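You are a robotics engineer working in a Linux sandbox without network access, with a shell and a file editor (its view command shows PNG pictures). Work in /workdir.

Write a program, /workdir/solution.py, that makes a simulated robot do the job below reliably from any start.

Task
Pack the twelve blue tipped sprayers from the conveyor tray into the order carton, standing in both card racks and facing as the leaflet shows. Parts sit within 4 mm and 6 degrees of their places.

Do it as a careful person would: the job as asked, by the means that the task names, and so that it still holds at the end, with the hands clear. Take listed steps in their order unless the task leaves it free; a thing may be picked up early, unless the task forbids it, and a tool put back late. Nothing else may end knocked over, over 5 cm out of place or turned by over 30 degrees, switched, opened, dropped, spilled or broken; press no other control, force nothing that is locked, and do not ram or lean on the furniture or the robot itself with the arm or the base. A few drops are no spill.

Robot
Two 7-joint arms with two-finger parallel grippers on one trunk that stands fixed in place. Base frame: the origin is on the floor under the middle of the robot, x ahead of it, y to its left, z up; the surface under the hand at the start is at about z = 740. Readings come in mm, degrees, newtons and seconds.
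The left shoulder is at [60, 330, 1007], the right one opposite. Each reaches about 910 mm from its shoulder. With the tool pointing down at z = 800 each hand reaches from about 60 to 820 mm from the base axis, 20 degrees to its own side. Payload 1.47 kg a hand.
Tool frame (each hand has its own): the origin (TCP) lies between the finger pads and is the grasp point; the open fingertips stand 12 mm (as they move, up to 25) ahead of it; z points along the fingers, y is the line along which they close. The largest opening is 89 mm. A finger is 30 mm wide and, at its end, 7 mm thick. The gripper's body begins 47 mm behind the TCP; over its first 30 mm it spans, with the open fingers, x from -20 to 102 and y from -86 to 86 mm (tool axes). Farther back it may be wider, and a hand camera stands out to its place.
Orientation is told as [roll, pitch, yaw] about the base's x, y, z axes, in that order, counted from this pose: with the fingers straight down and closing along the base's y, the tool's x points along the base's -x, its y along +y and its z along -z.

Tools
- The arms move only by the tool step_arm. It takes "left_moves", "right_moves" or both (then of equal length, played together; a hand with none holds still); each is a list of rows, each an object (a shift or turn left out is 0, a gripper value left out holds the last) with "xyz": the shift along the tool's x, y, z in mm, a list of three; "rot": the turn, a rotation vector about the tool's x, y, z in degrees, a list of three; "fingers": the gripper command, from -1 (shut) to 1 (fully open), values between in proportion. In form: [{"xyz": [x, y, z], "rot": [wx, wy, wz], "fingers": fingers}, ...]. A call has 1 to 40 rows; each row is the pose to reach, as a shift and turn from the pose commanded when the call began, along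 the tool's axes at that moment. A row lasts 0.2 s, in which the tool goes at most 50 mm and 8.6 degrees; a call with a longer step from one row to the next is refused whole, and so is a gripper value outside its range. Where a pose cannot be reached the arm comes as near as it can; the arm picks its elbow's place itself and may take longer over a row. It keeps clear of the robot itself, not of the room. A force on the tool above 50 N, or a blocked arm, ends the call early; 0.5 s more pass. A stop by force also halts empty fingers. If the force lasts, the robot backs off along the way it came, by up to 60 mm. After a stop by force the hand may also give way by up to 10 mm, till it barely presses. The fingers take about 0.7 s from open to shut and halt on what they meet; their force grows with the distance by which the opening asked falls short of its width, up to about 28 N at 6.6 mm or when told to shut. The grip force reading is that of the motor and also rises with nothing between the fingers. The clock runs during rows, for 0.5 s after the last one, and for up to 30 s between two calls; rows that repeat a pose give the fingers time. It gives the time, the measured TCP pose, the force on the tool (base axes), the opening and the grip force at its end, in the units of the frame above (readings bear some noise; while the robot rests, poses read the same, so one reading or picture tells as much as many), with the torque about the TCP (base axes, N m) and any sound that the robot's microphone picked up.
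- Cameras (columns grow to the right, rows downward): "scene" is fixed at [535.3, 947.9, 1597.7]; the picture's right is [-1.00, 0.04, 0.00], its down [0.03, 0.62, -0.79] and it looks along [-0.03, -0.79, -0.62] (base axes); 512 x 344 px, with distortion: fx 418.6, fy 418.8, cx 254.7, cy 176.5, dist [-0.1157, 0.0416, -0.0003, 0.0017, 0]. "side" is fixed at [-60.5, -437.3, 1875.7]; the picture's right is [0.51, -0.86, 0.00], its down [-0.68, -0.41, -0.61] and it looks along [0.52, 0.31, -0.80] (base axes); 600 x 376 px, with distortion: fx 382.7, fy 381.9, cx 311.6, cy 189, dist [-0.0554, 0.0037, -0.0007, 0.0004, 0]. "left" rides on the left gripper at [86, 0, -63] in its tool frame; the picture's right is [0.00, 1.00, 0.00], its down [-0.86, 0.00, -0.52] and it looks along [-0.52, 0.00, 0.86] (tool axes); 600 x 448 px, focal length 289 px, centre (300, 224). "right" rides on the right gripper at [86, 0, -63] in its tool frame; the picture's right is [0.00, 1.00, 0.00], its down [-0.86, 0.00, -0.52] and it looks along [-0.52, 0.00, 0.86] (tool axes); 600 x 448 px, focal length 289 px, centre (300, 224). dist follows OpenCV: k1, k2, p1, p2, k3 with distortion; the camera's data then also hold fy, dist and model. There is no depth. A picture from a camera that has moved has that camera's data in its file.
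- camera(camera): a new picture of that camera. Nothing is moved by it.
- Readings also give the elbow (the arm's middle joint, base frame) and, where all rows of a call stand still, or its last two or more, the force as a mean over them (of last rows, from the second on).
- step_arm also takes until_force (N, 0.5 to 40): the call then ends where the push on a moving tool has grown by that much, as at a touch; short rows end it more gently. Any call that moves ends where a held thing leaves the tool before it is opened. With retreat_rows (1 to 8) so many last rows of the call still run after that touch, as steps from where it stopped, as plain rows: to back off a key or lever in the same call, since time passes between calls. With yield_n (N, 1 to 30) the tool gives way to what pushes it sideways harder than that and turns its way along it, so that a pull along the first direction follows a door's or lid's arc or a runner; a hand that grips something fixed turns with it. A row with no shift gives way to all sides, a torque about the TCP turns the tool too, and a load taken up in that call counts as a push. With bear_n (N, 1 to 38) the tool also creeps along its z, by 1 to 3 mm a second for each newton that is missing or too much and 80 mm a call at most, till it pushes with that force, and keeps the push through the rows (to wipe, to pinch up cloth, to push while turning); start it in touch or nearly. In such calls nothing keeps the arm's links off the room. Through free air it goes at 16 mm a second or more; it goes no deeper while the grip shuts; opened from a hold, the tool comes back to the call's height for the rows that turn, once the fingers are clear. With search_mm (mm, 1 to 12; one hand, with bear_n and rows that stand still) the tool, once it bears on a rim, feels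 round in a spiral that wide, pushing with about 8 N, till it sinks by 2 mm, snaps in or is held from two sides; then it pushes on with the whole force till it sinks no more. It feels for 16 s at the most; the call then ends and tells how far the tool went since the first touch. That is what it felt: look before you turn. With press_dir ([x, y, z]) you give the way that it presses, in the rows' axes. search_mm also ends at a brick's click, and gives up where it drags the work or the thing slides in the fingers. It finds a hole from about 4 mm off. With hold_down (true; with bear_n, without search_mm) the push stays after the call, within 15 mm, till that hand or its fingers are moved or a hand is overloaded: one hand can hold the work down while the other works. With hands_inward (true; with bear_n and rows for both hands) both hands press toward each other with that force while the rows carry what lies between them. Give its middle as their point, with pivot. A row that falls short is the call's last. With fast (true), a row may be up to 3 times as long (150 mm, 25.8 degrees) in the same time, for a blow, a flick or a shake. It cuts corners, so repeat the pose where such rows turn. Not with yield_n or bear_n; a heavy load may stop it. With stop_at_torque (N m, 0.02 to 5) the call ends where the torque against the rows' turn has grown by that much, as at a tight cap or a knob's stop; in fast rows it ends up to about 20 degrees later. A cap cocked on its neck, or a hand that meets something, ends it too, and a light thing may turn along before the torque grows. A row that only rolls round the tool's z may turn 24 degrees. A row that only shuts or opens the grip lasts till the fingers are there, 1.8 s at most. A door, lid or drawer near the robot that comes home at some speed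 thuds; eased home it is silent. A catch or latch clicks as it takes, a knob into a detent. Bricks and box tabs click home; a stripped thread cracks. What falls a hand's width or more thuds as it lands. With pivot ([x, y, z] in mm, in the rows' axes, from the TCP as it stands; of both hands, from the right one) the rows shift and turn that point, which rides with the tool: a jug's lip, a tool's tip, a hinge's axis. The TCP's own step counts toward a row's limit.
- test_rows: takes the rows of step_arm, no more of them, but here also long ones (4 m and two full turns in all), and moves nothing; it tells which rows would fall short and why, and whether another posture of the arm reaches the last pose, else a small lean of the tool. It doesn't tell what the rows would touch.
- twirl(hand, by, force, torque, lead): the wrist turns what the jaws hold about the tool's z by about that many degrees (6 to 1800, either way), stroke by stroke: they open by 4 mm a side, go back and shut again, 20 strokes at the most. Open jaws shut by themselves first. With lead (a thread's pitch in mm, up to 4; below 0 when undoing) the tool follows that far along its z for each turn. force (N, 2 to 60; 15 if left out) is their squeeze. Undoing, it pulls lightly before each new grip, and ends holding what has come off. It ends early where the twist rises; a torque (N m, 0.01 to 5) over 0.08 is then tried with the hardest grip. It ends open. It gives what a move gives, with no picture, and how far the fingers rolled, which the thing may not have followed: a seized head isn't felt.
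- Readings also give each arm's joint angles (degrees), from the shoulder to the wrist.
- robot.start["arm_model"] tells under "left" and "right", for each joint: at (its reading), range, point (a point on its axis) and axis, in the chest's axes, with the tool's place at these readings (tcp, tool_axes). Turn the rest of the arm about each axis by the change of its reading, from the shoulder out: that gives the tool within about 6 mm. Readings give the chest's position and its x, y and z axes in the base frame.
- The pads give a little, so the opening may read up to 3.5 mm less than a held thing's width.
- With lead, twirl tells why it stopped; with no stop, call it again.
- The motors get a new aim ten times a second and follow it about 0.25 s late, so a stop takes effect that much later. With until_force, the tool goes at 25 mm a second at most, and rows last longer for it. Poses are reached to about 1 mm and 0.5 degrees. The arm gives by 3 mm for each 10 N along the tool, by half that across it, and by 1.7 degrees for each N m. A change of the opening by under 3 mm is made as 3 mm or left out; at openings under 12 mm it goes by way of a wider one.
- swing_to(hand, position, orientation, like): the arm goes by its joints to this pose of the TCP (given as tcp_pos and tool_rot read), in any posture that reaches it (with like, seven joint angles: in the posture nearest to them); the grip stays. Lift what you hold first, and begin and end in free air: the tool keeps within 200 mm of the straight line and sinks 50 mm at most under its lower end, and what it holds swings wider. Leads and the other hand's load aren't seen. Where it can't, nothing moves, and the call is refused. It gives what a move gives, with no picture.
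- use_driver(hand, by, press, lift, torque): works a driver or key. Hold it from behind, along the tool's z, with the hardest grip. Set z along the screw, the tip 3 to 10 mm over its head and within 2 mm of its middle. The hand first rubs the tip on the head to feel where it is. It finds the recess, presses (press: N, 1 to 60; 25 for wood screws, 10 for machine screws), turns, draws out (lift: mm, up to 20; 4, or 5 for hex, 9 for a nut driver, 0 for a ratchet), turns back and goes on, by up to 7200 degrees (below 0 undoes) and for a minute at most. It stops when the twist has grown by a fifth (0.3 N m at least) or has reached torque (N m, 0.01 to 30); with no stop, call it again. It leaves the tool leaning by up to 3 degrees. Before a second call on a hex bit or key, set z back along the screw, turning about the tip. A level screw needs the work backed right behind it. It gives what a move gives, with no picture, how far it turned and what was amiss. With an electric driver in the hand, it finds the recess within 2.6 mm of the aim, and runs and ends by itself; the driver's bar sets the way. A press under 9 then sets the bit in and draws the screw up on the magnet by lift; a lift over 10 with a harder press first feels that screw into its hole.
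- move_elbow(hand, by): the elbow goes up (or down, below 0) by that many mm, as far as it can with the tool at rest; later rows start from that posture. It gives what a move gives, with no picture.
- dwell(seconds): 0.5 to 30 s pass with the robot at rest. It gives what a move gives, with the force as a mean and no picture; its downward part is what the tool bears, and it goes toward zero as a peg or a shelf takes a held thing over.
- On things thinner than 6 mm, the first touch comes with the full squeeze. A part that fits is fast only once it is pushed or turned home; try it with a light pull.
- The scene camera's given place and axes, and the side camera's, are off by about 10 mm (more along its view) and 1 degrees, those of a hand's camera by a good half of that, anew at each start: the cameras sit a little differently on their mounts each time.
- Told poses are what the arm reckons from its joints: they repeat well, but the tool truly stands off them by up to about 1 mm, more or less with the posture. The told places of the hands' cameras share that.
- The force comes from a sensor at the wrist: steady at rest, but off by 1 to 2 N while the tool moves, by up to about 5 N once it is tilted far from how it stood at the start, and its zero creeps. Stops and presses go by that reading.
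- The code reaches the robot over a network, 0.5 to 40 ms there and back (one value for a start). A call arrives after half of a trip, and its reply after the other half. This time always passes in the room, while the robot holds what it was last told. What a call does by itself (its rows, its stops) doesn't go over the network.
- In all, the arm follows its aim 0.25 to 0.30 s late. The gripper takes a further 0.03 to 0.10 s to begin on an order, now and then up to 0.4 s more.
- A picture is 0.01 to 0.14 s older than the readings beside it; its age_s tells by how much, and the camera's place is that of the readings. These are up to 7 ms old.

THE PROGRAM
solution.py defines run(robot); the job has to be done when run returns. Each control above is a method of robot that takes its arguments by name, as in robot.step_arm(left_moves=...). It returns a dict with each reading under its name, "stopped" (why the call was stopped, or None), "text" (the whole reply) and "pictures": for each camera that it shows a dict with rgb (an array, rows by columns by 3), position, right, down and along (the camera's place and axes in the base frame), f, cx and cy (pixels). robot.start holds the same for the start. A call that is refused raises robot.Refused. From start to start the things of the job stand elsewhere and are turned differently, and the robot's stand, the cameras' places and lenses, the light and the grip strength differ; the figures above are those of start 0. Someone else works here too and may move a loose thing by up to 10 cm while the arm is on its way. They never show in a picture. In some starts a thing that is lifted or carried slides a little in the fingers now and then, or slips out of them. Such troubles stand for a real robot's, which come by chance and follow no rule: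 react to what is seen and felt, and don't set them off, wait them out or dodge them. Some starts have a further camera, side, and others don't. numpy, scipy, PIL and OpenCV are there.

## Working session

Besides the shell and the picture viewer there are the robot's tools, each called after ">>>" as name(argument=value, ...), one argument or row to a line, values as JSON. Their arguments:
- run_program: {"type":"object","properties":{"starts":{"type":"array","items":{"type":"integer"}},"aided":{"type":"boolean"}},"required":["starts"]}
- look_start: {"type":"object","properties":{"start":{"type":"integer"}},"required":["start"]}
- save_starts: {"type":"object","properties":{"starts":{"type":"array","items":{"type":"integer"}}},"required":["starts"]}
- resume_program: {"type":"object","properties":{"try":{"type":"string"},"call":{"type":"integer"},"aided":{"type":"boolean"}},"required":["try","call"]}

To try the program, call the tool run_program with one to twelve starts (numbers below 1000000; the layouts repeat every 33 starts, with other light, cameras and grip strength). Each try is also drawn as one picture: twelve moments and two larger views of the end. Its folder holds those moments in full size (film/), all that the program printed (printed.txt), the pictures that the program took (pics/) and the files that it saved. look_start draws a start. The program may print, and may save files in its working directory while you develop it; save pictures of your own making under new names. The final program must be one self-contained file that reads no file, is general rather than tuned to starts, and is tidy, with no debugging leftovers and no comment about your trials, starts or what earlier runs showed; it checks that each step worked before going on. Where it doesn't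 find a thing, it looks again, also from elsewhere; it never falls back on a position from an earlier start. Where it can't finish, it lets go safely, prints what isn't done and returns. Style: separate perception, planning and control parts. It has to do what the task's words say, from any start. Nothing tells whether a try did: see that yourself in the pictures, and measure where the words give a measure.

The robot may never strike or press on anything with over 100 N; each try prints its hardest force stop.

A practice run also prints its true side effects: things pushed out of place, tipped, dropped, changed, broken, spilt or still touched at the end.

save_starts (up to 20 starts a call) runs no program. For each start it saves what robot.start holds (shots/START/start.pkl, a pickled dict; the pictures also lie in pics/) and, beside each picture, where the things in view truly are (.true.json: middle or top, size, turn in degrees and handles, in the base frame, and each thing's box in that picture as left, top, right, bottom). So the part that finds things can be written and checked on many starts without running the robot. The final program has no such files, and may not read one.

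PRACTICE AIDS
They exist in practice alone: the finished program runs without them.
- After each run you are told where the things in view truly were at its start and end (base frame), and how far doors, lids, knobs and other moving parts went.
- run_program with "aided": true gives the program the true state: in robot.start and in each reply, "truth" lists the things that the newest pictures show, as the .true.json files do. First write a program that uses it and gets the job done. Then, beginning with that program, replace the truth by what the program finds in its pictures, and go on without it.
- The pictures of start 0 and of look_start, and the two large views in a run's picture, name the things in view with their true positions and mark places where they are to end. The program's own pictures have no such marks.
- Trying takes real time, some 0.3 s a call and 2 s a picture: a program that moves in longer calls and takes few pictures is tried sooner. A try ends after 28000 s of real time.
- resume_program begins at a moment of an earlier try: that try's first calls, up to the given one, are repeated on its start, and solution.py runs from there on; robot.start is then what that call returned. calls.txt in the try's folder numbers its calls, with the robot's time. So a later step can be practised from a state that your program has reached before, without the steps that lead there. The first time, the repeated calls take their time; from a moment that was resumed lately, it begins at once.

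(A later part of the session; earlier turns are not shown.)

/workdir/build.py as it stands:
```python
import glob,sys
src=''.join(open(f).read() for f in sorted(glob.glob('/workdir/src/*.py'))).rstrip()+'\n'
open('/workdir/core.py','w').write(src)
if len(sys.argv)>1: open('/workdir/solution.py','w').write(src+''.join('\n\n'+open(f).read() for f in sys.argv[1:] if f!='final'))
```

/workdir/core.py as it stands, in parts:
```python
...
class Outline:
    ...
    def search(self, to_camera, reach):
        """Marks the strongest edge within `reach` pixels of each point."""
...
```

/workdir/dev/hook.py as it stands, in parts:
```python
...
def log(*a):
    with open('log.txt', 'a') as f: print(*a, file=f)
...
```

```bash
cd /workdir && for r in runs/034_*; do echo "$r shift_rack $(grep -c 'seize<shift_rack' $r/log.txt) regrip $(grep -c 'seize<grip_sprayer<settle' $r/log.txt) threadlift $(grep -c 'move<lift<thread_tube' $r/log.txt) setlift $(grep -c 'move<lift<set_down' $r/log.txt) takelooks $(grep -c 'look<look_from<take_rack' $r/log.txt) $(tail -1 $r/log.txt)"; grep measured $r/log.txt | tail -1 | cut -c1-220; done
```

```text
runs/034_start67 shift_rack 0 regrip 0 threadlift 0 setlift 0 takelooks 6 END calls 513 pics 148 cpu 28
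    > measured 00:-0.8,-0.3,0.3 01:-0.4,0.4,1.0 02:0.5,-0.1,1.0 03:0.9,0.0,0.0 04:1.0,0.5,0.4 05:0.7,1.0,0.6 10:-0.4,0.5,0.4 11:-0.2,0.4,0.6 12:-0.3,0.5,0.6 13:0.9,-0.0,0.1 14:0.8,0.7,0.5 15:1.4,0.1,0.3
runs/034_start68 shift_rack 2 regrip 0 threadlift 0 setlift 0 takelooks 4 END calls 502 pics 137 cpu 27
    > measured 00:-2.0,0.1,-0.4 01:-1.8,-0.5,0.2 02:-1.4,0.1,0.2 03:-0.8,-0.8,-0.5 04:-0.4,-0.3,-0.4 05:0.3,-1.2,-0.3 10:0.5,-0.2,0.1 11:0.5,-0.3,-0.2 12:-0.2,-0.2,0.6 13:0.1,-0.9,-1.0 14:0.1,-1.0,0.1 15:0.5,-1.0,0.3
runs/034_start71 shift_rack 0 regrip 0 threadlift 0 setlift 0 takelooks 4 END calls 480 pics 135 cpu 25
    > measured 00:-2.0,-0.1,-0.3 01:-1.9,-1.0,0.1 02:-1.1,-0.3,0.4 03:-1.2,-0.6,-0.7 04:-0.4,0.0,-0.3 05:0.3,-0.2,-0.2 10:0.5,-0.4,0.1 11:1.3,0.0,-0.1 12:0.5,-0.7,-0.1 13:1.1,-0.8,-0.0 14:1.2,-0.1,0.2 15:2.0,-1.4,0.6
runs/034_start72 shift_rack 0 regrip 0 threadlift 0 setlift 0 takelooks 4 END calls 486 pics 138 cpu 26
    > measured 00:0.2,-0.5,0.1 01:0.6,0.4,0.2 02:0.8,0.9,1.0 03:0.0,-0.1,-0.7 04:0.6,-0.3,0.4 05:0.9,-0.6,-0.1 10:-0.6,-0.9,0.2 11:-0.1,-0.2,0.6 12:0.2,-0.4,-0.1 13:0.4,-1.4,0.1 14:0.6,0.7,0.5 15:0.8,0.7,0.8
runs/034_start74 shift_rack 1 regrip 0 threadlift 0 setlift 0 takelooks 4 END calls 510 pics 141 cpu 28
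    > measured 00:1.0,0.1,-0.2 01:1.8,0.3,0.1 02:1.7,1.6,0.5 03:1.2,0.5,-1.3 04:1.9,0.2,-0.4 05:1.5,0.3,-0.8 10:0.7,0.4,-0.0 11:0.1,1.5,-0.2 12:1.2,1.0,0.5 13:0.4,0.1,-0.8 14:0.1,-0.1,-0.7 15:0.4,-0.4,-0.8
runs/034_start77 shift_rack 1 regrip 0 threadlift 0 setlift 0 takelooks 4 END calls 495 pics 138 cpu 28
    > measured 00:-0.5,-0.8,0.9 01:-0.0,-0.7,1.4 02:-0.9,-0.1,1.0 03:-0.5,0.5,0.7 04:-0.6,0.5,0.5 05:0.3,0.9,0.9 10:-0.2,0.9,1.0 11:0.4,1.1,1.0 12:0.1,1.0,1.2 13:-0.6,1.2,0.3 14:-0.9,2.6,0.6 15:-0.7,1.4,1.1
runs/034_start78 shift_rack 1 regrip 0 threadlift 0 setlift 0 takelooks 4 END calls 493 pics 137 cpu 27
    > measured 00:-0.1,-1.2,0.5 01:-0.7,-0.6,0.7 02:0.1,-0.5,1.6 03:-0.1,-0.7,-0.6 04:-0.2,-0.2,-0.1 05:-0.3,-0.1,0.2 10:-0.7,-0.2,0.1 11:-0.4,-0.1,0.4 12:0.3,-0.2,0.6 13:-0.1,-0.0,-0.3 14:0.2,-0.0,0.4 15:1.1,-0.3,-0.4
runs/034_start79 shift_rack 1 regrip 0 threadlift 0 setlift 0 takelooks 4 END calls 493 pics 136 cpu 26
    > measured 00:-0.2,0.6,-0.6 01:0.7,0.0,0.1 02:0.2,-0.3,-0.2 03:0.4,-0.2,-1.0 04:0.1,-0.4,-1.1 05:1.3,-0.7,-0.4 10:-0.8,-0.2,-0.3 11:0.1,0.0,0.0 12:0.2,0.4,-0.1 13:-0.2,-0.5,-1.0 14:0.5,-0.5,-0.2 15:0.4,-0.4,0.0
runs/034_start81 shift_rack 0 regrip 0 threadlift 0 setlift 0 takelooks 4 END calls 488 pics 139 cpu 29
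    > measured 00:0.4,-0.3,-1.1 01:1.5,-0.2,-0.5 02:1.2,0.1,0.6 03:1.1,-0.7,-1.0 04:0.7,-1.7,-1.1 05:2.1,-1.0,-1.5 10:-0.3,-1.2,-0.8 11:0.5,-0.2,-0.5 12:0.0,-0.2,-0.0 13:0.4,-1.3,-0.8 14:0.8,-1.5,0.3 15:1.5,-1.0,-0.5
runs/034_start82 shift_rack 2 regrip 0 threadlift 0 setlift 0 takelooks 4 END calls 502 pics 137 cpu 27
    > measured 00:-1.4,-0.1,-0.4 01:-0.2,0.2,-0.0 02:-1.4,-0.3,-0.4 03:-0.1,-0.5,-1.1 04:-0.7,0.2,-1.7 05:0.7,-0.1,-0.2 10:0.2,1.4,-1.0 11:1.2,0.7,-0.4 12:0.6,-0.1,-0.0 13:0.4,-0.1,-2.1 14:1.5,-1.3,-0.8 15:1.9,-0.7,-2.0
runs/034_start84 shift_rack 2 regrip 0 threadlift 0 setlift 0 takelooks 4 END calls 502 pics 137 cpu 27
    > measured 00:-0.4,0.9,1.3 01:-1.3,0.3,0.9 02:-1.4,0.2,0.7 03:-0.8,0.2,0.3 04:-0.8,1.0,0.5 05:-0.8,1.3,1.2 10:-0.1,0.5,-0.4 11:0.2,-0.1,0.3 12:-0.3,-0.9,0.0 13:0.5,-0.0,-0.3 14:-0.3,0.3,0.3 15:0.7,0.0,0.5
runs/034_start85 shift_rack 1 regrip 0 threadlift 0 setlift 0 takelooks 4 END calls 497 pics 136 cpu 27
    > measured 00:0.1,-0.3,-0.3 01:0.7,-0.7,-0.3 02:0.4,0.1,-0.1 03:0.4,-0.3,-1.0 04:1.1,-1.6,-0.5 05:1.4,-1.0,0.3 10:-0.8,0.5,-0.2 11:-1.3,0.3,-0.8 12:-1.7,-0.2,-0.4 13:-0.7,-1.0,-0.8 14:-0.8,-0.2,-0.5 15:-0.2,-0.7,-0.4
```

```bash
cd /workdir && python - <<'EOF'
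import re,glob,numpy as np
sl=[];cum=[]
for f in glob.glob('runs/0[123][0245]_*/log.txt'):
    if '032_' in f: continue
    for l in open(f):
        m=re.search(r'held SLID \[(\S+) (\S+) (\S+) \| (\S+) (\S+) (\S+)\] \[(\S+) (\S+) (\S+) \| (\S+) (\S+)',l)
        if m: v=list(map(float,m.groups())); sl.append(v[:6]); cum.append(v[6:])
sl=np.array(sl);cum=np.array(cum)
print(len(sl)); print(np.histogram(-sl[:,2],np.arange(-2,16))[0]); print(np.sort(cum[:,2])[:20]); print(np.sort(np.abs(cum[:,4]))[-10:])
EOF
grep -l "Dropped" runs/0[12]*/log.txt | grep -v -E "021|02[3-9]"; grep -h "Dropped" runs/01*/log.txt runs/020*/log.txt runs/022*/log.txt | cut -c1-200
```

```text
135
[40 33 13  2  6  8 11 10  4  1  0  0  1  1  0  0  0]
[-11.7 -11.1 -10.4  -8.   -7.9  -6.4  -5.8  -5.7  -5.4  -5.2  -5.1  -5.1
  -4.6  -4.6  -4.4  -4.2  -4.2  -4.   -4.   -4. ]
[3.1 3.4 3.5 3.6 3.8 4.  4.  5.1 5.2 5.6]
runs/015_start3/log.txt
runs/015_start9/log.txt
runs/018_start9/log.txt
runs/020_start9/log.txt
runs/022_start47/log.txt
TROUBLE Dropped a rack slipped out of the fingers ['held_rack', 'lower_rack', 'pack_racks']
TROUBLE Dropped a rack slipped out of the fingers ['held_rack', 'lower_rack', 'pack_racks']
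TROUBLE Dropped something slipped out of the right hand ['check_hold', 'move', 'rise', 'lower_rack']
TROUBLE Dropped something slipped out of the left hand ['check_hold', 'move', 'take_sprayer', 'load_left_hand']
TROUBLE Dropped something slipped out of the right hand ['check_hold', 'move', 'lower_rack', 'pack_rack']
```

```bash
cd /workdir && n=$(grep -n "TROUBLE Dropped" runs/020_start9/log.txt | head -1 | cut -d: -f1); sed -n "$((n-14)),$((n+3))p" runs/020_start9/log.txt | sed -E 's/ q \[[^]]*\]//' | cut -c1-300; for r in runs/034_*; do echo -n "$r: "; grep "held SLID" $r/log.txt | awk '{printf "%s ", $6}'; echo; done
```

```text
274 PIC right look<look_from<look_at_sprayer<settle
    > fit_sprayer_in_hole 0.1s [768.1 -157.3 816.0 | 0.0 -0.0 89.2] q 0.76 err [ 0.2 -1.3  0. ] yaw -0.8 tilt 0.0/0
275 t456 r move<rise<go_home 4 [741.1, -169.1, 1009.7] [1.6, 24.6, -89.4] F [-0.1, 0.1, -0.4] op 42.0
276 t459 r go_home<pack_sprayer<<lambda> 0 [439.7, -470.5, 1100.5] [0.2, 24.9, -89.9] F [0.2, 0.7, -0.3] op 42.0
277 t461 l move<look_from<look_at_sprayer 10 [620.3, 302.9, 992.5] [-0.1, 25.1, 92.7] F [-0.2, 0.0, 0.2] op 42.0
278 PIC left look<look_from<look_at_sprayer<take_sprayer
    > fit_upright_sprayer 0.1s [620.5 295.5 850.0 | -0.0 -0.0 -87.2] q 0.77 err [ 0.9 -1.5  0. ] yaw -0.2 tilt 0.0/0
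279 t463 l move<grip_sprayer<take_sprayer 5 [619.8, 303.4, 951.4] [-0.1, 25.1, 92.8] F [-0.1, -0.4, 0.2] op 38.8
280 t466 l touch<feel<grip_sprayer 11 [619.9, 303.2, 906.5] [-0.1, 25.1, 92.8] F [0.1, 0.2, 0.3] op 38.8
281 t467 l set_fingers<seize<grip_sprayer 1 [619.9, 303.5, 907.6] [-0.1, 25.1, 92.8] F [-0.1, 0.1, 0.1] op 28.0
282 PIC left look<grip_sprayer<take_sprayer<load_left_hand
    > fit_held_sprayer 0.2s [620.8 295.5 850.7 | 0.1 0.0 -87.3] q 0.96 err [ 0.1 -1.5 -0.3] yaw -0.3 tilt 0.1/0 vs expected [-0.1 0.0 -0.0 | 0.0 0.1 -0.2]
    > held same [-0.1 0.0 -0.0 | 0.0 0.1 0.0] dm 0.0 err [ 0.1 -1.5 -0.3] yaw -0.2 tilt 0.0/0
283 t469 l move<take_sprayer<load_left_hand 7 [620.1, 303.1, 983.4] [-0.1, 25.0, 92.8] F [-0.2, 0.0, 0.0] op 0.0 stopped in row 7 (left hand): the held thing left the tool; the commanded pose is now the measured one
TROUBLE Dropped something slipped out of the left hand ['check_hold', 'move', 'take_sprayer', 'load_left_hand']
284 t470 l move<back_off<clear_hands 6 [619.8, 316.3, 1010.5] [-0.1, 25.1, 92.8] F [-0.3, -0.1, 0.2] op 0.0
285 t472 l go_home<clear_hands<after_sprayer_trouble 0 [439.7, 450.9, 1099.8] [-0.1, 24.8, 90.1] F [-0.2, -0.2, -0.1] op 0.0
286 t475 r move<look_from<look_at_sprayer 15 [719.3, -66.2, 957.2] [-0.3, 24.9, -90.4] F [0.1, 0.3, -0.7] op 42.0
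runs/034_start67: -6.1 0.9 -5.5 -7.9 1.1 1.1 
runs/034_start68: 0.1 
runs/034_start71: 
runs/034_start72: 0.6 0.4 
runs/034_start74: 1.2 -5.1 1.2 -5.0 -1.2 0.2 
runs/034_start77: -2.9 0.8 -2.7 -5.3 -3.1 
runs/034_start78: 2.0 1.2 1.8 1.5 1.0 1.9 -10.1 
runs/034_start79: 
runs/034_start81: 1.8 -4.3 -5.6 -1.9 1.0 0.9 -0.8 0.6 -0.6 1.2 -4.6 
runs/034_start82: 1.5 2.3 2.5 0.0 2.0 1.6 2.1 
runs/034_start84: -4.4 0.8 -0.4 -2.6 
runs/034_start85: 1.0 1.3 -0.2 1.0 0.5 1.2 
```

```bash
cd /workdir && python build.py final && python -c "import solution" && grep -n -E "open\(|truth|import " solution.py
```

```text
8:import collections
9:import contextlib
10:import itertools
12:import cv2
13:import numpy as np
14:from scipy import ndimage, stats
15:from scipy.spatial.transform import Rotation
```

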